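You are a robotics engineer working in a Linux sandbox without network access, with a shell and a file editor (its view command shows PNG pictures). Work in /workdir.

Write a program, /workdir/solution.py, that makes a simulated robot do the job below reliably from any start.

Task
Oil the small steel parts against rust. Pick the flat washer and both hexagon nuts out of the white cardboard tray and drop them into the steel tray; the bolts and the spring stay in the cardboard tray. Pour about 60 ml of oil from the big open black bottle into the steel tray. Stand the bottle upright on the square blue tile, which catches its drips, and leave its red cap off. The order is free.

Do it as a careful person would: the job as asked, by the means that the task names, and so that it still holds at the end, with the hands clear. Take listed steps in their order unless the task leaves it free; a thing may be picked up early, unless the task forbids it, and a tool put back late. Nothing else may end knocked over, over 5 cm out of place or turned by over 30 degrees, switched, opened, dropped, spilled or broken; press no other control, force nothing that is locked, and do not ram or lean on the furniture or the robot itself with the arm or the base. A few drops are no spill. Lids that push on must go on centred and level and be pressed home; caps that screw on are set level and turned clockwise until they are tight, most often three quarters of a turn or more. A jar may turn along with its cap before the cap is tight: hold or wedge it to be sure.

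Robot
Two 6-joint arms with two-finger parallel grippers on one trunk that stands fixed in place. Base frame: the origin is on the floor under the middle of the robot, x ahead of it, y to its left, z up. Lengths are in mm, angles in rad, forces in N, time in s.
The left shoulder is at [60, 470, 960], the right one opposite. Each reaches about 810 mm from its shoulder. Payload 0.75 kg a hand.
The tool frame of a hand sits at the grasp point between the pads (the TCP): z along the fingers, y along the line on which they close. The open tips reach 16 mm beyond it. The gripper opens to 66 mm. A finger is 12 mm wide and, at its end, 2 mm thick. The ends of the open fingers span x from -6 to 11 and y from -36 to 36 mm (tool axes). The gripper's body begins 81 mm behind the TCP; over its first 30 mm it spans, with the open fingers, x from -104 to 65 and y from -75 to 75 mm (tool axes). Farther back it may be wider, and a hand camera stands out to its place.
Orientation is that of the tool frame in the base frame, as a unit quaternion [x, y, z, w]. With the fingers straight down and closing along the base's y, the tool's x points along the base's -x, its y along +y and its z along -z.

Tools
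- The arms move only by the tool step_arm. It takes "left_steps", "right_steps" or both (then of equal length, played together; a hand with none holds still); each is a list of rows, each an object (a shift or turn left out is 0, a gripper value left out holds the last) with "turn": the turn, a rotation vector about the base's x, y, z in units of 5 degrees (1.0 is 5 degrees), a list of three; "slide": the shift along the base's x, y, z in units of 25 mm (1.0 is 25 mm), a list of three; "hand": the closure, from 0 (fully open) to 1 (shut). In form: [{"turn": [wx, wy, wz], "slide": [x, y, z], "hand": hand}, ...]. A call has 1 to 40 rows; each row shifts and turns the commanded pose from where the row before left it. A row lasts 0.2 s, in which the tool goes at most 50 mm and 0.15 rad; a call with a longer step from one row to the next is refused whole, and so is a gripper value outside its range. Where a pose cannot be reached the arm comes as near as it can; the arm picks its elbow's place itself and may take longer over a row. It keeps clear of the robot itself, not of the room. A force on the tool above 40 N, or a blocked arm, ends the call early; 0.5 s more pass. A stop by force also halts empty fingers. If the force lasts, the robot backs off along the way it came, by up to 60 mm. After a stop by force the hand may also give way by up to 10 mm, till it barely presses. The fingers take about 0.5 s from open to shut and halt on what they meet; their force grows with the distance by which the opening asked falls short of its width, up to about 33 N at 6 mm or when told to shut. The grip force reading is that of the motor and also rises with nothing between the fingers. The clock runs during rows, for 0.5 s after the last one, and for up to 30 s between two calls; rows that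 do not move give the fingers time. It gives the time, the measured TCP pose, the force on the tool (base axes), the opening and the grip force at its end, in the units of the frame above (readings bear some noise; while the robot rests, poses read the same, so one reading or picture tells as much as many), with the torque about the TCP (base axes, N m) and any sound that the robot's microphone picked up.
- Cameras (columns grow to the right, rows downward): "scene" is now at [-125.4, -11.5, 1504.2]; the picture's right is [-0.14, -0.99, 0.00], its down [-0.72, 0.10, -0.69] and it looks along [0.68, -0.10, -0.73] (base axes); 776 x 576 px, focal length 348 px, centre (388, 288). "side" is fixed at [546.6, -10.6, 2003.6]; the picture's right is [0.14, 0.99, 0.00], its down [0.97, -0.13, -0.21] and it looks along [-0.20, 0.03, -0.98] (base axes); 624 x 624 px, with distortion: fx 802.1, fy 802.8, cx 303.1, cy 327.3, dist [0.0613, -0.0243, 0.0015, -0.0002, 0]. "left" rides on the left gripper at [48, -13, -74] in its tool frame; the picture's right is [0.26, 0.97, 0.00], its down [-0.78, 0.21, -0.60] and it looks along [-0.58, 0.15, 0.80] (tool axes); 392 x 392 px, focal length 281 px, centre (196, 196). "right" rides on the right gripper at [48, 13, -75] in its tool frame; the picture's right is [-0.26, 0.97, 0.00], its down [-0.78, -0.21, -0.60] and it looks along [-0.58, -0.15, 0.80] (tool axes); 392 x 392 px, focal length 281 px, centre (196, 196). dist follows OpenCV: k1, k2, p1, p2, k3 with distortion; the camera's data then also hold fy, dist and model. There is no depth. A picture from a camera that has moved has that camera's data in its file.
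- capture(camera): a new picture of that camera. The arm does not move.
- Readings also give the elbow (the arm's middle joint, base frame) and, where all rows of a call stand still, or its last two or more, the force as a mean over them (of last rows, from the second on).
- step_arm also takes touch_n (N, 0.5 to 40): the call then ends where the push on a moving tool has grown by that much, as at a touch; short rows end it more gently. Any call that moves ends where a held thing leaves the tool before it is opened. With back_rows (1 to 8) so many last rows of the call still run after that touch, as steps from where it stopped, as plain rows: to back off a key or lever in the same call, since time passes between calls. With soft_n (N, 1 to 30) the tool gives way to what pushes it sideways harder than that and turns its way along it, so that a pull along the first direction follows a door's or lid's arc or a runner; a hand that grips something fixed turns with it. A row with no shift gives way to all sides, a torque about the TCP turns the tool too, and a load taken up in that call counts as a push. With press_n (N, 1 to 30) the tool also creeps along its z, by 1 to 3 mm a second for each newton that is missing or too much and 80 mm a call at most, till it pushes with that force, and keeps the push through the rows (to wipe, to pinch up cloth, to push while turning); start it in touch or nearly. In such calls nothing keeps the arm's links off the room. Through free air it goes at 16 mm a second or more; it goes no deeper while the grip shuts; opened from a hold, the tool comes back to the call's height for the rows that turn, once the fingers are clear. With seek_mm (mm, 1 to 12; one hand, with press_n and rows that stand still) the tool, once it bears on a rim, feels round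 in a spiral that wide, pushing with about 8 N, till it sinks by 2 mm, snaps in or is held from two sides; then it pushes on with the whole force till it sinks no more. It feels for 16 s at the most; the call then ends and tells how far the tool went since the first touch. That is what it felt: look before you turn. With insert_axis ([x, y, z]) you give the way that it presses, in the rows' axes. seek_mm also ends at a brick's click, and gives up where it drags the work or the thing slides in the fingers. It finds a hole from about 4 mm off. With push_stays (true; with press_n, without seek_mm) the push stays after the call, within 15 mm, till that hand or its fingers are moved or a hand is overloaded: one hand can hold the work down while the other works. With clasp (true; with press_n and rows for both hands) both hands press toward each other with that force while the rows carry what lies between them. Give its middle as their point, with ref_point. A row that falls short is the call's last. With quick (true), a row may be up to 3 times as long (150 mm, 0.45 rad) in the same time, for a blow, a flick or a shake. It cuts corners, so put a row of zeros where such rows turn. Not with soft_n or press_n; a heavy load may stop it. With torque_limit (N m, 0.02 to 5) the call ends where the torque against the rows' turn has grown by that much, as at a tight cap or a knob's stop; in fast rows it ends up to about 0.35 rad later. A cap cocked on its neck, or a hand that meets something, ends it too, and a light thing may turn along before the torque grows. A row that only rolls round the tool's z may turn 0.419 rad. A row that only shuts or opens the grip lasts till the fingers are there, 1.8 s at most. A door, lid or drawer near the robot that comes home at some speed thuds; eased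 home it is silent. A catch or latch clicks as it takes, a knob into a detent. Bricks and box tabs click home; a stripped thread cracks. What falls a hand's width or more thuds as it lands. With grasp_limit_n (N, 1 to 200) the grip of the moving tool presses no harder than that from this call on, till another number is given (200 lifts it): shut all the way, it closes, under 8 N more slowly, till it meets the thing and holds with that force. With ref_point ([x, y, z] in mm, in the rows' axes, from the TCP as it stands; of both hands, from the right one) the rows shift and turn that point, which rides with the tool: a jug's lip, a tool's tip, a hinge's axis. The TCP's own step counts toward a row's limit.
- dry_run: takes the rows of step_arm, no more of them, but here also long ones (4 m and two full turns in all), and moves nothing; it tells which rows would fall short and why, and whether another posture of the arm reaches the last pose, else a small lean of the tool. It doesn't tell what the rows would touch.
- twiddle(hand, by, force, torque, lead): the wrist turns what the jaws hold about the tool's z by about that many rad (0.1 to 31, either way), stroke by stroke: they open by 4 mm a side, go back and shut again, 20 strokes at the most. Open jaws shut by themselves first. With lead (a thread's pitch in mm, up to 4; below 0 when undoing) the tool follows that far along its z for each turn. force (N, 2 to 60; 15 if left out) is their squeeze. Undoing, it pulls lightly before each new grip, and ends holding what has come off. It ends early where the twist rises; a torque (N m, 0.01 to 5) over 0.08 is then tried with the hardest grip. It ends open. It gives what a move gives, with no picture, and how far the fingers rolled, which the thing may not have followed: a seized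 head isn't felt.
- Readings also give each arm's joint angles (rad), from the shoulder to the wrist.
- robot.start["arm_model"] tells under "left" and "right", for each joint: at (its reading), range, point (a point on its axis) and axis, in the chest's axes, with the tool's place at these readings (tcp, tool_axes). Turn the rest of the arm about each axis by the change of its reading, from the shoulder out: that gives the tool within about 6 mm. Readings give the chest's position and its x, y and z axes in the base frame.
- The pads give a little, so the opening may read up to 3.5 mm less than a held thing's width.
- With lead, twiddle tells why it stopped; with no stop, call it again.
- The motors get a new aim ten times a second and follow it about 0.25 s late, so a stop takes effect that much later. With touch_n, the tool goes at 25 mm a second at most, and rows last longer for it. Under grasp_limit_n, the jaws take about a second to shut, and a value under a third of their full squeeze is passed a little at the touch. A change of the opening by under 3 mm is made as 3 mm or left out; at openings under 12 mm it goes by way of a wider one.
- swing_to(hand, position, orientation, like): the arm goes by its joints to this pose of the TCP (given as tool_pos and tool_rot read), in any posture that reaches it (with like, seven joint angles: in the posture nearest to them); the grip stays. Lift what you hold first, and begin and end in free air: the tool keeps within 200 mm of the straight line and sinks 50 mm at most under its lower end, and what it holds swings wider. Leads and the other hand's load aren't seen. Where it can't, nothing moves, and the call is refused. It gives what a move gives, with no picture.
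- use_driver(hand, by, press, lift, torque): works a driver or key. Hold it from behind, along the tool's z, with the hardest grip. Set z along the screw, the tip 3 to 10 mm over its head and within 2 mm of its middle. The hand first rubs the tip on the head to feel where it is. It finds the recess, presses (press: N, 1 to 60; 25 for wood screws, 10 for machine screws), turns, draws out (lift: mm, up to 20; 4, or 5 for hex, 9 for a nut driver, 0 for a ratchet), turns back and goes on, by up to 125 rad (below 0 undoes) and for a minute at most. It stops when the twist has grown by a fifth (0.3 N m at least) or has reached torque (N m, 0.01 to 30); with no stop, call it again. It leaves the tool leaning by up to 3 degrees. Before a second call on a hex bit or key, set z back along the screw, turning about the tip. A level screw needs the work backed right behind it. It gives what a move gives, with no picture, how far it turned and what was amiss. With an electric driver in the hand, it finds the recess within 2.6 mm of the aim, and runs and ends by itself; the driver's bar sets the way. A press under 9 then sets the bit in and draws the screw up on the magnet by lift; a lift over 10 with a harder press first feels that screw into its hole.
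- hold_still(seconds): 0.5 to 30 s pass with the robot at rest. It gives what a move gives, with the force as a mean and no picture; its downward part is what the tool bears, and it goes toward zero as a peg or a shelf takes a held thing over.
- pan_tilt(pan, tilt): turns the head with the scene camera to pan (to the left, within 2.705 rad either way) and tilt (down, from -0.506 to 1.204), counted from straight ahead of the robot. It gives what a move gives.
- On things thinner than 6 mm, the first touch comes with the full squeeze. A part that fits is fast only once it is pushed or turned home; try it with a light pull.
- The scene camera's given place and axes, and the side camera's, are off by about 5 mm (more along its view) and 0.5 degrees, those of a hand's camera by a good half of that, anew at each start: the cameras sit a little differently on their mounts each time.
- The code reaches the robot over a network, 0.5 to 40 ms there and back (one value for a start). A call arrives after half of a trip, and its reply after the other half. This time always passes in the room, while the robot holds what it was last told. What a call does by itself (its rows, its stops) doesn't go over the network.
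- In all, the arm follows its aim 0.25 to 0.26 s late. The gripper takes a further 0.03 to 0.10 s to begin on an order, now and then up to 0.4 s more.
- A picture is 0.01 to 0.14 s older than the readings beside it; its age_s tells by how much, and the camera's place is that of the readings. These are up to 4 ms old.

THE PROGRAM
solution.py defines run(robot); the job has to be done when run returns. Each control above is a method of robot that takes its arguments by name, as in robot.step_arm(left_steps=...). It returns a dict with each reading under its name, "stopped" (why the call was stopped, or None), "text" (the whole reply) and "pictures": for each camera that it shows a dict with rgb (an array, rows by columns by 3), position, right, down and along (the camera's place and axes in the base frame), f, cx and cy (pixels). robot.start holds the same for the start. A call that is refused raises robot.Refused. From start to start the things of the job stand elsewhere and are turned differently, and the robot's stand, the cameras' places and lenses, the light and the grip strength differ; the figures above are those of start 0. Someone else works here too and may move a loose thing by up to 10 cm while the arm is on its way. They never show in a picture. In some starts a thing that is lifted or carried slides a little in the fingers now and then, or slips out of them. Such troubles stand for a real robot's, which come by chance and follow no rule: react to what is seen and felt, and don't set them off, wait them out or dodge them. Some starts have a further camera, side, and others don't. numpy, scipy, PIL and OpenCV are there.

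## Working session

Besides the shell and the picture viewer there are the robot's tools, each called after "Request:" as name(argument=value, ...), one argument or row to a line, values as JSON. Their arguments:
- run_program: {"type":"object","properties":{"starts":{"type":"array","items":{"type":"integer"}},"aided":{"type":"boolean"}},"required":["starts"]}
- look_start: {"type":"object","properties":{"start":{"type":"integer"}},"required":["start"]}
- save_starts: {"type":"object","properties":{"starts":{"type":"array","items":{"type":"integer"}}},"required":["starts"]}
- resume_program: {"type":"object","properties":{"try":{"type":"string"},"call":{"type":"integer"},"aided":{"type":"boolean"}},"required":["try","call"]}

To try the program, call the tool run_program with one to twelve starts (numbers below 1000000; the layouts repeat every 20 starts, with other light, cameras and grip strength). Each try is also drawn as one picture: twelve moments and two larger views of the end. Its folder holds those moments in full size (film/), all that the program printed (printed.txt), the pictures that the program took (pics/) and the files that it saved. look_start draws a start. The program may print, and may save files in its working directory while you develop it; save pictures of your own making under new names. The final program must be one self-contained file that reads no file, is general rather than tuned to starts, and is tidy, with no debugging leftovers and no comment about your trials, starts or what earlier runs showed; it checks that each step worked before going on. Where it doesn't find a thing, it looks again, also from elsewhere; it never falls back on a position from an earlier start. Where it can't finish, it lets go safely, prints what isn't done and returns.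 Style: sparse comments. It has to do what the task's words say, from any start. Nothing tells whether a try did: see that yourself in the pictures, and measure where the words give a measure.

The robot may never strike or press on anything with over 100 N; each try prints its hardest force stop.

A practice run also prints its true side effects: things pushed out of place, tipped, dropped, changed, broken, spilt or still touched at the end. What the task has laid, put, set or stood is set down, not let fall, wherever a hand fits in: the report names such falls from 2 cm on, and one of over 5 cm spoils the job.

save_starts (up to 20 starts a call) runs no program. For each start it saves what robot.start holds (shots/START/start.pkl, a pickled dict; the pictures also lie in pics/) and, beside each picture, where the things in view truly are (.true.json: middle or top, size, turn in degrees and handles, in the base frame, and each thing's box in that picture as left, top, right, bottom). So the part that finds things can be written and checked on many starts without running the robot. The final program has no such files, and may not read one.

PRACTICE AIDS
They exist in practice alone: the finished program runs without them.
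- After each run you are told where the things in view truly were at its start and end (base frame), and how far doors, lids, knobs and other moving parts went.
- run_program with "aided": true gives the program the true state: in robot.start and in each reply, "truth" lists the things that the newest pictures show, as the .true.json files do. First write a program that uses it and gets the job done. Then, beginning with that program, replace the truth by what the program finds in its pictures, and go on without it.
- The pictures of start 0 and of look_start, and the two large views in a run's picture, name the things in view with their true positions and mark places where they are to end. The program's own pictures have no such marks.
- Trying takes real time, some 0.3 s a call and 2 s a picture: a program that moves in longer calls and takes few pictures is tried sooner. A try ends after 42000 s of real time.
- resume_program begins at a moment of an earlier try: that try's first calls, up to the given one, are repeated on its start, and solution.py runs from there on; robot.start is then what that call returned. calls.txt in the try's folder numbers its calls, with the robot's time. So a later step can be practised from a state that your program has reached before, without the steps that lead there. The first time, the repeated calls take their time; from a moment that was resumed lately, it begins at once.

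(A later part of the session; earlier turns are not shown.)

```bash
cd /workdir && cat src/f_job.py
```

```text
# ---------------------------------------------------------------- the job

HOME = np.array([0.0, -0.45, 1.33, 0.0, 2.05, 0.0])
PARKED = {"left": 0.8, "right": 0.0}      # waist angles that leave the head a free view
SURE = {"blue tile": 0.2, "cardboard tray": 0.17, "steel tray": 0.06, "oil bottle": 0.2}
# Camera places (from the thing looked at) and headings in degrees that tell an arm's joint offsets apart.
SIGHTS = {
    "left": [(-180, 90, 260, 90), (-170, -40, 230, 170), (-20, -60, 280, 240), (-50, 90, 250, 90), (-40, 60, 360, 170)],
    "right": [(-180, -150, 270, 180), (-100, -150, 230, 250), (-90, -30, 250, 300), (-150, 160, 250, 140), (-10, -20, 370, 160)],
}
# The same for the bottle, from the arm's line to it.
BOTTLE_SIGHTS = [(-140, 110, 360, 140), (-140, -110, 360, 220), (-260, 90, 320, 140), (-260, -90, 320, 220), (-330, 0, 300, 180)]
CLEAR = BENCH + 320                       # the right hand's height over the bottle
OIL = 60
SLANT = np.radians(37)                    # how steeply the fingers point down at the bottle


def slanted(facing):
    return frame(np.cos(SLANT) * heading(facing) - np.sin(SLANT) * UP, -UP)


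def by_neck(foot, facing):
    return foot + 7 * heading(facing) + 198 * UP - slanted(facing) @ TIP, slanted(facing)


def by_body(foot, facing):
    return foot - 4 * heading(facing) + 110 * UP, slanted(facing)


class Bench:
    """The robot and what it knows of the things on the bench."""

    def __init__(self, robot):
        self.robot = robot
        self.left, self.right = Arm(robot, "left"), Arm(robot, "right")
        self.things = self.tile, self.card, self.steel, self.bottle = make_things()
        self.head_error = np.zeros(6)
        self.hold = None                  # the held bottle's foot and attitude in the right hand's frame
        self.gauge, self.poured = None, 0.0

    def head(self):
        return View(self.robot.capture(camera="scene")["pictures"]["scene"], error=self.head_error)

    def shot(self, arm):
        return View(self.robot.capture(camera=arm.name)["pictures"][arm.name], arm)

    def shot_from(self, arm, q):
        arm.follow(arm.swing(q), hand=66, rest=1)
        return self.shot(arm)

    def park(self, arm):
        raised = np.r_[arm.goal[0], HOME[1:]]
        arm.follow(arm.swing(raised) + arm.swing(np.r_[PARKED[arm.name], HOME[1:]], raised))

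    def locate(self, things):
        """Finds the things with the head, turning it where one does not show; returns the last view."""
        pan, tilt = self.robot.start["head pan, tilt"]
        for k, (left, down) in enumerate([(0, 0), (0.25, 0.1), (-0.25, 0.1), (0, -0.15)]):
            if k:
                self.robot.pan_tilt(pan=pan + left, tilt=min(tilt + down, 1.2))
            view = self.head()
            things = [thing for thing in things if find(thing, view) < SURE[thing.name]]
            if not things:
                return view
        raise Trouble(f"the {things[0].name} is not to be seen")

    def survey(self):
        """Finds the things, and calibrates both arms and all cameras on the tile and the cardboard tray."""
        guides = self.tile, self.card
        for _ in range(3):
            for arm in self.left, self.right:
                self.park(arm)
            self.locate(self.things)
            views = self.sights(self.right, self.tile, self.card) + self.sights(self.left, self.card, self.tile)
            head = self.head()
            met = calibrate([self.left, self.right], views, head, guides, self.things)
            say('met', met.max(1).round(2).tolist()) #D
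            if met.max(1).min() > 0.5:
                for thing in self.steel, self.bottle:
                    sharpen(thing, views + [head], 14, self.things)
                return
        raise Trouble("the cameras do not agree")

    def sights(self, arm, near, far):
        views = []
        for *offset, facing in SIGHTS[arm.name]:
            q = arm.joints_for(*arm.looking(near.at + offset, 0.8 * near.at + 0.2 * far.at, np.radians(facing)), HOME)
            if q is not None:
                views.append(self.shot_from(arm, q))
        if len(views) < 3:
            raise Trouble(f"the {near.name} is out of reach")
        self.park(arm)
        fit_mount(arm, views)
        for view in views:
            aim_view(view, (near, far), self.things)
        return views

    def look(self, eye, target, facings=(185, 205, 225, 245, 265)):
        """A picture from the left hand's camera at eye, with the first of the headings (degrees) that can be reached."""
        for facing in facings:
            q = self.left.posture(*self.left.looking(eye, target, np.radians(facing)))
            if q is not None:
                return self.shot_from(self.left, q)
        raise Trouble(f"the left camera cannot get to {np.round(eye)}")

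    def moved(self, thing, views):
        """Takes the thing's place anew, from views that begin with the head's; returns whether it has been moved."""
        old = thing.place.copy()
        here = [sharpen(thing, views, span, self.things) for span in (14, 6)][-1]
        near = thing.place.copy()
        find(thing, views[0], self.things)
        there = [sharpen(thing, views, span, self.things) for span in (14, 6)][-1]
        say('moved?',thing.name,round(here,3),round(there,3),(near-old)[:2],np.degrees(wrap(near-old,thing.period))[2].round(1),(thing.place-old)[:2]) #D
        if there < 1.1 * here:
            thing.place[:] = near
        if max(here, there) < 0.6 * SURE[thing.name]:
            thing.place[:] = old
            raise Trouble(f"the {thing.name} is not to be seen")
        return np.linalg.norm((thing.place - old)[:2]) > 10 or abs(wrap(thing.place[2] - old[2], thing.period)) > 0.25

    # ------------------------------------------------------------ nuts and washer

    def parts_in_card(self, aside):
        """Looks into both halves of the cardboard tray; returns score, foot, yaw, kind and view of each part."""
        views, found = [], []
        for along in -45, 45:
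            at = self.card.at + along * heading(self.card.place[2] % np.pi)
            views.append(self.look(at + [-35, 0, 240] + aside, at + [-10, 0, 0]))
        for part in NUT, WASHER:
            hits = [(*hit, part, view) for view in views for hit in spot(part, view, self.card, (100, 55), FLOOR)]
            for hit in sorted(hits, key=lambda hit: -hit[0]):
                if all(np.linalg.norm(hit[1] - other[1]) > 6 for other in found):
                    found.append(hit)
        return found

    def parts_in_steel(self, aside, least):
        """What looks like a part in the steel tray: its kind and its place in the tray's frame."""
        view = self.look(self.steel.at + [-110, 20, 260] + aside, self.steel.at + [-60, 0, PAN_FLOOR], (205, 225, 245, 265))
        return [(part, self.steel.own(at)) for part in (NUT, WASHER)
                for _, at, _ in spot(part, view, self.steel, (124, 73), PAN_FLOOR, least)]

    def pinch(self, at, yaw, part, free):
        """Picks the part up; returns whether it is between the fingers, which end above the trays."""
        arm = self.left
        for cost, offset, R, opening in pinches(arm, part, at, yaw, self.card, self.steel, free)[:200]:
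            above = arm.posture(at + offset - 125 * R[:, 2], R)
            if cost < 3 and above is not None and arm.joints_for(at + offset, R, above) is not None:
                break
        else:
            raise Trouble(f"the fingers have no room round a {part.name}")
        say('pinch',part.name,at,round(cost,2),np.degrees(np.arctan2(R[1,0],R[0,0])).round(),R[:,2]*100,round(opening,1)) #D

        def short(distance):
            return at + offset - distance * R[:, 2], R

        arm.follow(arm.swing(above), hand=opening - 7 * (part is WASHER))
        arm.follow(arm.line(*short(36), 15), rest=1)
        note(arm,'hover') #D
        seen = [hit[1] for hit in spot(part, self.shot(arm), self.card, (100, 55), FLOOR) if np.linalg.norm(hit[1] - at) < 5]
        say('seen',[s-at for s in seen]) #D
        if seen:
            at = seen[0]
            limit = arm.sink(short, (30, 24, 19, 15), 25)[1] + 4
            height = arm.sink(short, (11, 8, 5), limit)[0]
            if part is WASHER and height < 7:
                # Its neighbours would wedge the fingers up off the floor: nudge them aside.
                arm.grip(opening + 7)
                arm.grip(opening)
                height = arm.sink(short, (3, 1.5, 0, -1, -2, -3), limit)[0]
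            elif height < 7:
                height = arm.sink(short, (2.5, 0), limit)[0]
            if height < 0.55 * part.height:
                arm.grip(0)
                note(arm,'grip');self.shot(arm) #D
                if not part.fits(arm.width):
                    arm.grip(opening)
        arm.follow(arm.line(*short(40), 6))
        arm.follow(arm.line(*short(125), 20))
        note(arm,'lifted');self.shot(arm) #D
        return bool(seen) and part.fits(arm.width)

    def drop(self, part, number):
        """Lets the held part go a little above the steel tray's floor."""
        arm = self.left
        at = self.steel.world([(-80, -30, 0), (-80, 5, 0), (-50, -15, 0)][number % 3])
        R = frame(0.3 * unit((at - arm.shoulder) * [1, 1, 0]) - UP, arm.pose()[1][:, 0])
        above = at - R @ TIP + 120 * UP
        arm.follow(arm.line(above, R, 20))
        if part.fits(arm.width):
            arm.follow(arm.line(above - 56 * UP, R, 12), rest=1)
        note(arm,'drop');self.shot(arm) #D
        arm.grip(2 * part.outer + 10)
        arm.follow(arm.line(above, R))

    def move_parts(self):
        asides, dropped = [(0, 0, 0), (-25, 30, -10), (20, -25, 0), (-20, -30, -20)], 0
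        self.look(self.card.at + [-40, 60, 330], self.card.at)
        strangers = [at for _, at in self.parts_in_steel(asides[0], 0.35)]
        for _ in range(12):
            found = self.parts_in_card(asides[0])
            say([(round(h[0],2),h[3].name,h[1]) for h in found]) #D
            if found:
                _, at, yaw, part, view = found[0]
                low = [(at, part)] + [(hit[1], WASHER) for hit in found if hit[3] is WASHER]
                if self.pinch(at, yaw, part, clutter(view, self.card, low)):
                    self.drop(part, dropped)
                    dropped += 1
                continue
            there = [part for part, at in self.parts_in_steel(asides[0], 0.55)
                     if all(np.linalg.norm((at - other)[:2]) > 10 for other in strangers)]
            say('in steel',[p.name for p in there],strangers) #D
            self.look(self.card.at + [-40, 60, 330], self.card.at)
            self.park(self.left)
            if there.count(NUT) >= 2 and WASHER in there:
                return
            asides.pop(0)
            if not asides:
                break
            head = self.head()
            for tray in self.card, self.steel:
                self.moved(tray, [head])
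            self.look(self.card.at + [-40, 60, 330], self.card.at)
        raise Trouble("not all three show in the steel tray")

    # ------------------------------------------------------------ bottle

    def sight_bottle(self):
        """Measures the places of bottle and tile; returns how far apart they are."""
        arm, bottle = self.right, self.bottle
        for _ in range(4):
            way = bearing(bottle.at - arm.shoulder)
            postures = [arm.posture(*arm.looking(bottle.at + yawed(way) @ offset, bottle.at + 120 * UP, way + np.radians(facing)))
                        for *offset, facing in BOTTLE_SIGHTS]
            postures = sorted((q for q in postures if q is not None), key=lambda q: q[2] < 0.95)
            views = [self.shot_from(arm, q) for q in postures[:2]]
            views.insert(0, self.head())
            moved = self.moved(bottle, views)
            self.moved(self.tile, views)
            apart = np.linalg.norm((bottle.place - self.tile.place)[:2])
            foot, bottle.foot = bottle.foot, BENCH + 8 * (apart < 75)
            where(self,'sighted') #D
            if not moved and foot == bottle.foot:
                return apart
        raise Trouble("the bottle does not stay in one place")

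    def take(self, grasp, facing, stops, width):
        """Grips the bottle, looking at it again at each of the stops on the way in; returns whether it is held."""
        arm, bottle = self.right, self.bottle
        yaw = bottle.place[2]

        def short(distance):
            p, R = grasp(bottle.at, facing)
            return p - distance * R[:, 2], R

        p, R = short(stops[0])
        above = arm.posture(np.r_[p[:2], CLEAR], R)
        if above is None:
            raise Trouble("the bottle is out of reach")
        arm.follow(arm.swing(above), hand=66)
        if self.moved(bottle, [self.head()]):
            return False
        for distance in stops:
            arm.follow(arm.line(*short(distance), 20), rest=1)
            note(arm,'pre') #D
            views = [self.head(), self.shot(arm)]
            if self.moved(bottle, views):
                break
            search(bottle, views, bottle.place.copy(), 4, 0.5, [yaw], self.things)
        else:
            if arm.sink(short, [d for d in (110, 98, 88, 76, 62, 48, 34, 20, 10, 4, 0) if d < stops[-1]], 30)[0] < 3:
                self.shot(arm) #D
                arm.grip(0)
                note(arm,'grip');self.shot(arm) #D
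                if abs(arm.width - width) < 4:
                    p, R = arm.pose()
                    attitude = frame(UP - R[2, 1] * R[:, 1], heading(yaw) if grasp is by_neck else R[:, 2])
                    self.hold = R.T @ (bottle.at - p) * [1, 0, 1], R.T @ attitude
                    self.held_width, arm.load = arm.width, 3.0
                    return True
        self.let_go()
        return False

    def let_go(self):
        arm = self.right
        self.hold, arm.load = None, 0.0
        arm.grip(66)
        p, R = arm.pose()
        back = arm.line(p - 115 * R[:, 2], R, 12)
        p = arm.pose(back[-1])[0]
        arm.follow(back + arm.line(np.r_[p[:2], max(p[2], CLEAR)], R, q=back[-1]))

    def holding(self, foot, attitude):
        """The right hand's pose with the held bottle's foot there."""
        R = attitude @ self.hold[1].T
        return foot - R @ self.hold[0], R

    def held(self):
        """Foot and attitude of the held bottle."""
        p, R = self.right.pose()
        return p + R @ self.hold[0], R @ self.hold[1]

    def carry(self, poses, step=12):
        arm = self.right
        for pose in poses:
            arm.follow(arm.line(*self.holding(*pose), step))
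            note(arm,'carry') #D
            self.check_grip()

    def check_grip(self):
        if self.right.width < self.held_width - 8:
            self.bottle.place[:2] = self.held()[0][:2]
            self.let_go()
            raise Slip("the bottle slipped out of the fingers")

    def set_down(self, yaw):
        """Lowers the bottle, which hangs over the tile, until the tile bears it."""
        def above(height):
            return self.tile.at + (8 + height) * UP, yawed(yaw)

        for _ in range(3):
            self.carry([above(18)])
            self.bottle.foot, self.bottle.place[:] = BENCH + 26, (*self.tile.place[:2], yaw)
            if not self.moved(self.tile, [self.head()]):
                break
        self.right.sink(lambda height: self.holding(*above(height)), [13, 10, 7, *np.arange(4.5, -14, -1.5)], 25)
        self.bottle.foot, self.bottle.place[:2] = BENCH + 8, self.held()[0][:2]
        self.let_go()

    def ready_yaw(self):
        """The bottle's yaw on the tile that suits the wrist for a grip from the side."""
        return bearing(self.tile.at - self.right.shoulder) - 0.26

    def lane(self):
        """The bottle's way to the tile, by the strip of bench beside the steel tray."""
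        start, goal, (x, y, _) = self.bottle.at, self.tile.at, self.steel.at
        stops = [start]
        if start[0] > x - 60 > goal[0]:
            stops += [[start[0] - 30, np.clip(start[1], y - 270, y - 190), 0], [x - 95, np.clip(goal[1], y - 270, y - 190), 0]]
        return np.array([[stop[0], stop[1], BENCH + 26] for stop in stops + [goal]])

    def shift_bottle(self):
        """Carries the bottle by its neck, low over the bench, onto the tile."""
        arm, start = self.right, self.bottle.place[2]

        def reaches(foot, facing):
            p, R = by_neck(foot, facing)
            points = p + 30 * UP, np.r_[(p - 135 * R[:, 2])[:2], CLEAR + 10]
            return all(arm.posture(point, R) is not None for point in points)

        here, there = (bearing(thing.at - arm.shoulder) for thing in (self.bottle, self.tile))
        for spin, share in itertools.product(wrap(self.ready_yaw() - start, np.pi) * np.array([1, 0.5, 0]), (0.4, 0.25, 0.55, 0.1)):
            facing = here + share * (there - spin - here)
            if reaches(self.bottle.at, facing) and reaches(self.tile.at, facing + spin):
                break
        if self.take(by_neck, facing, (125, 50), 2 * NECK):
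            stops = self.lane()
            self.carry([(stop, yawed(start)) for stop in stops[:-1]] + [(stops[-1], yawed(start + spin))], 10)
            self.set_down(start + spin)

    def onto_tile(self, turned=False):
        for _ in range(6):
            if self.sight_bottle() < 13 and not (turned and abs(wrap(self.bottle.place[2] - self.ready_yaw(), np.pi)) > 0.2):
                return
            with contextlib.suppress(Slip):
                self.shift_bottle()
        raise Trouble("it could not be brought there")

    # ------------------------------------------------------------ pouring

    def spout(self):
        return self.steel.world([-80, -44, 0])

    def tipped(self, tilt):
        """Foot and attitude of the held bottle at that tilt (degrees), on its way from the tile to over the steel tray, clear of the rim."""
        share = np.clip(tilt / 68, 0, 1)
        yaw = share * (bearing(self.spout() - self.right.shoulder) - 0.17) + (1 - share) * self.ready_yaw()
        attitude = turn(-np.radians(tilt) * heading(yaw)) @ yawed(yaw)
        hand = (np.array(list(itertools.product((-104, 65), (-75, 75), (-81, -111)))) - self.hold[0]) @ self.hold[1]
        lowest = (np.vstack([hand, *self.bottle.parts]) @ attitude[2]).min()
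        lip = share * self.spout() + (1 - share) * (self.tile.at + attitude @ [0, NECK, 0])
        return np.r_[(lip - attitude @ [0, NECK, LIP])[:2], BENCH + 104 - lowest], attitude

    def watch(self):
        """Brings the left camera over the steel tray."""
        for _ in range(3):
            self.park(self.left)
            head = self.head()
            self.look(self.card.at + [-40, 60, 330], self.card.at)
            view = self.look(self.steel.at + [-120, 120, 300], self.steel.at + [-10, 15, PAN_FLOOR], (160, 175, 145, 190))
            if not self.moved(self.steel, [head, view]):
                return view
        raise Trouble("the steel tray does not stay in one place")

    def trickle(self, tilt):
        """Tips the bottle on from that tilt, keeping the stream thin, until enough has run; returns the tilt then."""
        arm, times, amounts = self.right, [], []
        while tilt < 125:
            arm.creep(*self.holding(*self.tipped(tilt)))
            self.check_grip()
            self.poured = self.gauge.read(self.shot(self.left))
            times, amounts = times[-3:] + [arm.reply["clock"]], amounts[-3:] + [self.poured]
            rate = np.polyfit(times, amounts, 1)[0] if len(times) > 2 else 0
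            say('tilt',round(tilt,2),round(np.degrees(np.arccos(self.held()[1][2,2])),2),arm.reply['clock'],round(self.poured,1),round(rate,2)) #D
            if self.poured + 1.5 * max(rate, 0) > OIL:
                return tilt
            if self.poured < 0.5:
                tilt += np.clip((90 - tilt) / 8, 0.35, 2)
            else:
                tilt += np.clip(0.12 * (np.clip((OIL - self.poured) / 10, 1, 2.5) - rate), -0.8, 0.3)
        return tilt

    def pour(self):
        self.watch()
        for _ in range(4):
            self.onto_tile(turned=True)
            if self.take(by_body, self.ready_yaw() + wrap(self.bottle.place[2] - self.ready_yaw(), np.pi), (125,), 55):
                break
        else:
            raise Trouble("the bottle could not be gripped")
        where(self,'held') #D
        self.carry([(self.held()[0] + 30 * UP, self.held()[1])] + [self.tipped(tilt) for tilt in (0, 17, 34, 48, 60, 68)])
        where(self,'tipped');TAG[0]='pour' #D
        self.gauge = Gauge(self.shot(self.left), self.steel)
        tilt = 70
        for _ in range(3):
            tilt = self.trickle(tilt)
            self.carry([self.tipped(tilt - 12)], 25)
            self.right.read(self.robot.hold_still(seconds=8))
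            self.poured = self.gauge.read(self.shot(self.left))
            say('poured',self.poured) #D
            if self.poured > OIL - 5 or tilt >= 125:
                break
            tilt -= 2
        TAG[0]='back' #D
        self.put_back()
        if abs(self.poured - OIL) > 12:
            raise Trouble(f"the steel tray holds about {self.poured:.0f} ml")

    def put_back(self):
        """Rights the bottle, which is held from the side, and stands it on the tile."""
        tilt = np.degrees(np.arccos(self.held()[1][2, 2]))
        self.carry([self.tipped(t) for t in (100, 80, 68, 60, 48, 34, 17) if t < tilt] + [self.tipped(0)])
        self.set_down(self.ready_yaw())
```

```bash
cd /workdir && cat dev/dbg.py dev/e11.py dev/mk.sh dev/load.py dev/sh.py; cat /tmp/cfg.py
```

```text
import pickle
np.set_printoptions(precision=1, suppress=True, linewidth=160)
LOG=[];OUT=open('out.txt','w',buffering=1)
def say(*a): print(*a,file=OUT)
def truth(r,name):
    return [t for t in r['truth'] if name in t['name']][0]
def note(a,tag):
    (p,R),(g,Q)=a.pose(),a.pose(a.goal);L=a.reply
    say(f"{tag:8s} t={L['clock']:.1f} {a.name[0]} p={p} err={p-g} {np.degrees(rotvec(R@Q.T))} F={np.array(L[a.name+'_force'])} S={a.support():.1f} w={a.width} q={np.round(a.q,2).tolist()} {L['stopped'] or ''}")
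def cap(robot,c,tag='',arms=()):
    r=robot.capture(camera=c); LOG.append((tag,c,r,[(a.name,a.q.copy(),a.width,a.reply['clock']) for a in arms])); return r
def save(): pickle.dump(LOG,open('log.pkl','wb'))
def look_pose(a,C,T,roll=0):
    C=np.array(C,float); d=unit(np.array(T,float)-C)
    R=turn(d*roll)@frame(d,[0,0,-1])@frame(a.mount_axes[2],[1,0,0]).T
    return C-R@a.mount,R
def down(deg): return frame([0,0,-1],heading(np.radians(deg)))
VIEWS=[]
_shot,_head=Bench.shot,Bench.head
def _keep(self,v,tag):
    VIEWS.append(dict(tag=TAG[0],cam=tag,rgb=np.uint8(v.rgb),f=v.f,centre=v.centre,q=getattr(v,'q',None),opening=getattr(v,'opening',None),given=getattr(v,'given',None),clock=max(self.left.reply['clock'],self.right.reply['clock']),places=[t.place.copy() for t in self.things],qs=(self.left.q.copy(),self.right.q.copy())));return v
TAG=['']
Bench.shot=lambda self,arm:_keep(self,_shot(self,arm),arm.name)
Bench.head=lambda self:_keep(self,_head(self),'scene')
def dump(b):
    arms={a.name:{k:v for k,v in a.__dict__.items() if k!='robot'} for a in(b.left,b.right)}
    pickle.dump(dict(views=VIEWS,arms=arms,places=[t.place for t in b.things],head_error=b.head_error,log=LOG),open('log.pkl','wb'))
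def report(b):
    for a in(b.left,b.right): say(a.name,np.degrees(a.cal[:6]),a.cal[6:9],np.degrees(a.cal[9:]),a.mount)
    say(b.head_error[:3],np.degrees(b.head_error[3:]),[np.r_[t.place[:2],np.degrees(t.place[2])] for t in b.things])
def where(b,tag):
    r=b.robot.capture(camera='scene')
    if 'truth' not in r: return
    try:
        t,u=truth(r,'motor oil'),truth(r,'wall tile')
        say('TRUE',tag,'bottle-tile',(np.array(t['centre'])-u['centre']),'yaw',t['yaw']%180,'tilt',t['tilt'],'| est',(b.bottle.place-b.tile.place)[:2],round(np.degrees(b.bottle.place[2])%180,1))
    except IndexError: say('TRUE',tag,'not seen')
# calibration: pour a target (0 = none), then dump the rest on the bench so that the spill report measures it
def dump_rest(b):
    r=b.right
    def pose(t):
        foot,att=b.tipped(t);return foot+[-35,-150,70],att
    b.carry([(b.tipped(60)[0]+[-60,-50,70],b.tipped(60)[1]),pose(60),pose(85),pose(100),pose(115),pose(128)])
    b.robot.hold_still(seconds=30);b.robot.hold_still(seconds=15)
    b.carry([pose(100),pose(60),pose(40)])
def run(robot):
    global OIL
    b=Bench(robot);l,r=b.left,b.right
    back=b.put_back
    def put_back():
        if TARGET:
            for k in range(3): r.read(robot.hold_still(seconds=6));TAG[0]='after';say('after',b.gauge.read(b.shot(l)))
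        TAG[0]='back';dump_rest(b);back()
    b.put_back=put_back
    OIL=TARGET
    if not TARGET: b.trickle=lambda t:70
    try:
        b.survey();report(b);where(b,'start')
        if PARTS: TAG[0]='parts';b.move_parts()
        TAG[0]='bottle';b.pour()
        TAG[0]='end';b.onto_tile();b.park(r);b.park(l)
    except Trouble as e: say('TROUBLE',e);print('TROUBLE',e)
    finally: dump(b)
#!/bin/bash
cd /workdir; cat src/[a-f]_*.py dev/dbg.py "$@" > solution.py; python3 -m pyflakes solution.py 2>/dev/null | head; python3 -c "import ast;ast.parse(open('solution.py').read())"
import pickle,sys,json,glob,time,os
for _f in sorted(glob.glob('/workdir/src/[a-e]_*.py')): exec(compile(open(_f).read(),_f,'exec'))
np.set_printoptions(precision=2, suppress=True, linewidth=200)
def start(s): return pickle.load(open(f'/workdir/shots/{s}/start.pkl','rb'))
def rob(s): return type('R',(),dict(start=start(s)))
def true(s,name):
    for f in glob.glob(f'/workdir/shots/{s%20}/pics/*.true.json'):
        for t in json.load(open(f))['things']:
            if name in t['name']: return np.array([*t['centre'][:2],np.radians(t['yaw'])])
TN={'blue tile':'wall tile','cardboard tray':'cardboard parts','steel tray':'steel parts','oil bottle':'motor oil'}
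def OFF(s): return np.array([50,50,0] if s%20==0 else [0,50,0] if s%20 in(4,5,9) else [0,0,0])
def perr(th,s):
    t=true(s,TN[th.name])
    if 'tray' in th.name: t=np.array([330,80,np.radians(-84)] if 'card' in th.name else [490,80,0.])+OFF(s)
    e=th.place-t;e[2]=np.degrees(wrap(e[2],th.period));return e
def draw(v,things,others=(),s=1):
    m=cv2.resize(np.uint8(255*(v.rgb[...,::-1]/255)**.7),None,fx=s,fy=s,interpolation=cv2.INTER_CUBIC)
    for t in things:
        for u in t.marks(v,others,90)[1]: cv2.circle(m,tuple(np.int32((u+.5)*s)),1,(0,255,255),-1)
    return m
def mont(ims,cols,f='/workdir/v/m.png'):
    ims=list(ims);ims+=[ims[0]*0]*(-len(ims)%cols);cv2.imwrite(f,np.vstack([np.hstack(ims[k:k+cols]) for k in range(0,len(ims),cols)]))
def logof(d):
    L=pickle.load(open(glob.glob(f'/workdir/runs/{d}/log.pkl')[0],'rb'));A={}
    for n,dd in L['arms'].items(): A[n]=Arm.__new__(Arm);A[n].__dict__.update(dd)
    T=make_things()
    for t,p in zip(T,L['places']): t.place[:]=p
    V=[]
    for r in L['views']:
        pic=dict(rgb=r['rgb'],f=r['f'],cx=r['centre'][0]+.5,cy=r['centre'][1]+.5)
        if r['cam']=='scene':
            pic.update(position=r['given'][0],right=r['given'][1][0],down=r['given'][1][1],along=r['given'][1][2]);v=View(pic,error=L['head_error'])
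        else:
            a=A[r['cam']];a.q,a.width=r['q'],r['opening'];v=View(pic,a)
        v.tag,v.cam,v.clock,v.places,v.qs=r['tag'],r['cam'],r['clock'],r['places'],r['qs'];V.append(v)
    return A,T,V,L
def plot(series,w=392,h=260,title=''):
    m=np.full((h,w,3),255,np.uint8);X=np.concatenate([s[0] for s in series]);Y=np.concatenate([s[1] for s in series])
    x0,x1,y0,y1=X.min(),X.max()+1e-9,Y.min(),Y.max()+1e-9
    px=lambda x,y:np.int32(np.column_stack([25+(np.asarray(x)-x0)/(x1-x0)*(w-35),h-20-(np.asarray(y)-y0)/(y1-y0)*(h-40)]))
    for lo,hi,k in((x0,x1,0),(y0,y1,1)):
        st=10**np.floor(np.log10((hi-lo)/2));st*=1 if (hi-lo)/st<8 else 2 if (hi-lo)/st<14 else 5
        for t in np.arange(np.ceil(lo/st)*st,hi,st):
            p=px([t,t],[y0,y1]) if k==0 else px([x0,x1],[t,t]);cv2.line(m,tuple(p[0]),tuple(p[1]),(220,220,220));cv2.putText(m,f'{t:g}',tuple(p[0]+([-8,14] if k==0 else [-24,4])),0,.35,(0,0,0))
    for x,y,c,line in series:
        p=px(x,y)
        if line: cv2.polylines(m,[p],False,c,1,cv2.LINE_AA)
        for u in p: cv2.circle(m,tuple(u),2,c,-1)
    cv2.putText(m,title,(30,13),0,.45,(0,0,0));return m
exec(open('/workdir/dev/load.py').read())
A,T,V,L=logof(sys.argv[1]);V=[v for v in V if v.tag.startswith(sys.argv[2])];sl=eval('np.s_['+(sys.argv[4] if len(sys.argv)>4 else ':')+']')
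ims=[]
for v in V[sl]:
    m=cv2.resize(np.uint8(v.rgb[...,::-1]),(300,300),interpolation=cv2.INTER_AREA);cv2.putText(m,f'{v.tag} {v.clock:.0f}',(3,14),0,.5,(0,255,255));ims.append(m)
mont(ims,int(sys.argv[3]))
TARGET,PARTS=0,True
```

```bash
cd /workdir && grep -v "^d[0-9-]" runs/018_start0/out.txt | cut -c1-220 | head -80; ls runs/018_start0 runs/018_start0/film
```

```text
met [1.0, 0.99, 0.99, 1.0, 1.0, 1.0, 1.0, 0.97, 1.0, 1.0, 0.99]
left [ 2.   0.6 -0.4 -4.  -1.4  3.9] [-0.  -0.4 -1.2] [-0.3 -0.1 -0. ] [ 50.8 -13.7 -83.3]
right [-0.5  0.3 -0.7  0.5  1.8 -0.8] [-0.2 -0.3  0.9] [ 0.1 -0.  -0. ] [ 46.8  11.9 -72.7]
[ 2.3 -1.5 -2.2] [-0.1 -0.6  0.2] [array([ 365.8, -124.8,   12. ]), array([381.2, 129.8, -84.4]), array([540.6, 128.9,  -0.5]), array([543.2, -86.8,  30.6])]
TRUE start bottle-tile [176.  39. 107.] yaw 32.0 tilt 0 | est [177.3  37.9] 30.6
[(np.float32(0.86), 'nut', array([365.4, 208.6, 914. ])), (np.float32(0.85), 'nut', array([347.4, 100.3, 914. ])), (np.float32(0.88), 'washer', array([371.9, 178.1, 914. ]))]
pinch nut [365.4 208.6 914. ] 0.99 70.0 [  5.9  16.3 -98.5] 21.7
hover    t=93.3 l p=[360.4 194.5 968.4] err=[-0.1 -0.4  0.9] [ 0.2 -0.2 -0.4] F=[ 1.1 -2.3  6.2] S=7.3 w=21.2 q=[0.78, 0.24, 1.57, -0.09, 1.44, -1.14] 
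seen [array([-0.4, -0.5,  0. ])]
grip     t=104.1 l p=[363.5 200.  932.8] err=[ 1.3 -0.3  0.8] [-0.  -0.2  0.1] F=[ 2.5 -2.2  8.6] S=11.0 w=17.4 q=[0.77, 0.27, 1.65, -0.1, 1.33, -1.13] 
lifted   t=107.6 l p=[ 355.   179.7 1054.9] err=[ 0.3 -0.1 -0.2] [-0.2  0.  -0.1] F=[-10.9  12.5  -7.1] S=-17.1 w=17.4 q=[0.81, 0.24, 1.29, -0.08, 1.73, -1.16] 
drop     t=111.3 l p=[457.3  98.7 987. ] err=[ 1.9 -0.8 -2.7] [-0.1  0.1 -0.1] F=[ 3.3 -2.3  6.9] S=8.3 w=17.4 q=[0.72, 0.46, 1.18, 0.07, 1.23, -1.3] 
[(np.float32(0.86), 'nut', array([347.4, 100.3, 914. ])), (np.float32(0.88), 'washer', array([371.9, 178.1, 914. ]))]
pinch nut [347.4 100.3 914. ] 0.42 -175.0 [ -8.7  -0.8 -99.6] 23.1
hover    t=125.9 l p=[358.6 102.4 967.8] err=[ 1.1  1.2 -0.2] [ 0.2 -0.3 -0.1] F=[ 1.6 -1.7  6.5] S=7.4 w=23.2 q=[0.82, 0.44, 1.25, 0.14, 1.52, 0.87] 
seen [array([ 0. , -0.5,  0. ])]
grip     t=134.9 l p=[354.5  99.6 935. ] err=[-0.  -0.9  0.5] [-0.1 -0.2 -0.1] F=[-0.7  0.   3.3] S=3.9 w=0.0 q=[0.83, 0.46, 1.34, 0.15, 1.41, 0.87] 
lifted   t=139.7 l p=[ 363.5  101.8 1058.5] err=[-1.7  0.4  2. ] [-0.2  0.  -0.1] F=[-15.7  14.3  -9.8] S=-19.2 w=22.9 q=[0.81, 0.47, 0.91, 0.15, 1.83, 0.88] 
[(np.float32(0.8), 'nut', array([412.4,  88.1, 914. ])), (np.float32(0.88), 'washer', array([371.9, 178.1, 914. ]))]
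pinch nut [412.4  88.1 914. ] 2.32 -80.0 [  3.  -17.1 -98.5] 23.4
hover    t=150.4 l p=[410.3 103.4 968.9] err=[0.5 0.9 1.4] [-0.  -0.2  0.3] F=[ 4.8 -2.   9.8] S=12.5 w=23.8 q=[0.74, 0.42, 1.29, 0.17, 1.3, 2.43] 
seen []
lifted   t=153.0 l p=[ 409.5  120.1 1052.3] err=[ 2.3  2.4 -2.8] [0.6 0.1 0.3] F=[-0.7 -0.8 -6.9] S=-6.1 w=23.8 q=[0.71, 0.38, 1.08, 0.16, 1.57, 2.44] 
[(np.float32(0.8), 'nut', array([412.3,  88.6, 914. ])), (np.float32(0.88), 'washer', array([371.4, 178.1, 914. ]))]
pinch nut [412.3  88.6 914. ] 2.28 -80.0 [  3.  -17.1 -98.5] 23.4
hover    t=165.8 l p=[409.9 103.7 968.4] err=[0.1 0.8 1. ] [-0.  -0.   0.1] F=[ 7.5 -5.4 15.4] S=21.3 w=23.8 q=[0.74, 0.42, 1.29, 0.17, 1.3, 2.43] 
seen []
lifted   t=168.3 l p=[ 405.7  116.9 1054.1] err=[-1.4 -1.3 -1. ] [-0.  -0.2 -0. ] F=[-0.5 -1.6 -8.4] S=-7.2 w=23.8 q=[0.72, 0.37, 1.09, 0.17, 1.56, 2.44] 
[(np.float32(0.8), 'nut', array([412.9,  88.1, 914. ])), (np.float32(0.88), 'washer', array([371.5, 177.6, 914. ]))]
pinch nut [412.9  88.1 914. ] 2.67 -100.0 [ -1.5  -8.6 -99.6] 24.8
hover    t=180.8 l p=[415.   93.5 968.8] err=[ 1.1 -0.7  0.9] [-0.5 -0.  -0. ] F=[ 8.  -4.6 10.6] S=16.1 w=24.9 q=[0.75, 0.53, 1.11, 0.15, 1.47, 2.11] 
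seen []
lifted   t=183.3 l p=[ 414.2  102.3 1051.3] err=[-1.1  0.5 -5.3] [0.4 0.1 0.2] F=[-17.8  16.1 -10.7] S=-20.5 w=24.9 q=[0.74, 0.54, 0.82, 0.14, 1.76, 2.12] 
[(np.float32(0.8), 'nut', array([412.4,  88.1, 914. ])), (np.float32(0.87), 'washer', array([371.5, 177.6, 914. ]))]
pinch nut [412.4  88.1 914. ] 2.33 -80.0 [  3.  -17.1 -98.5] 23.4
hover    t=195.6 l p=[410.1  98.6 969.1] err=[ 0.3 -3.8  1.7] [-0.1  0.3  0.3] F=[ 4.6 -3.1  8.3] S=11.3 w=22.9 q=[0.74, 0.44, 1.26, 0.18, 1.32, 2.44] 
seen []
lifted   t=198.1 l p=[ 404.6  118.8 1054. ] err=[-2.6  1.2 -1.1] [ 0.3  0.  -0.1] F=[-1.6 -0.6 -8. ] S=-7.6 w=23.2 q=[0.72, 0.36, 1.1, 0.17, 1.56, 2.44] 
[(np.float32(0.76), 'nut', array([412.4,  87.6, 914. ])), (np.float32(0.88), 'washer', array([372. , 177.6, 914. ]))]
pinch nut [412.4  87.6 914. ] 2.44 100.0 [  4.5 -25.5 -96.6] 23.4
hover    t=210.4 l p=[409.2  98.8 970.3] err=[-1.2 -0.5  1.8] [-0.2  0.1 -0.3] F=[ 6.1 -2.7 14.9] S=18.5 w=23.8 q=[0.72, 0.39, 1.34, 0.24, 1.23, -0.77] 
seen [array([-0.5,  0.4,  0. ])]
lifted   t=217.4 l p=[ 403.8  121.9 1019.5] err=[ -2.   -0.6 -34.9] [ 3.6  3.8 -0.5] F=[-1.3 -1.1 -7.3] S=-6.5 w=23.8 q=[0.69, 0.37, 1.2, 0.23, 1.48, -0.75] 
[(np.float32(0.54), 'nut', array([414. ,  86.3, 914. ])), (np.float32(0.88), 'washer', array([372.1, 176.6, 914. ]))]
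TROUBLE the fingers have no room round a nut
runs/018_start0:
calls.txt
film
film.png
log.pkl
out.txt
pics
printed.txt
solution.py

runs/018_start0/film:
00_0s.png
01_21s.png
02_45s.png
03_62s.png
04_76s.png
05_91s.png
06_110s.png
07_126s.png
08_148s.png
09_166s.png
10_202s.png
11_223s.png
```

```bash
cd /workdir && python3 dev/sh.py 018_start0 parts 6 && python3 -c "
import cv2;print(cv2.imread('v/m.png').shape)"
```

```text
(1800, 1800, 3)
```

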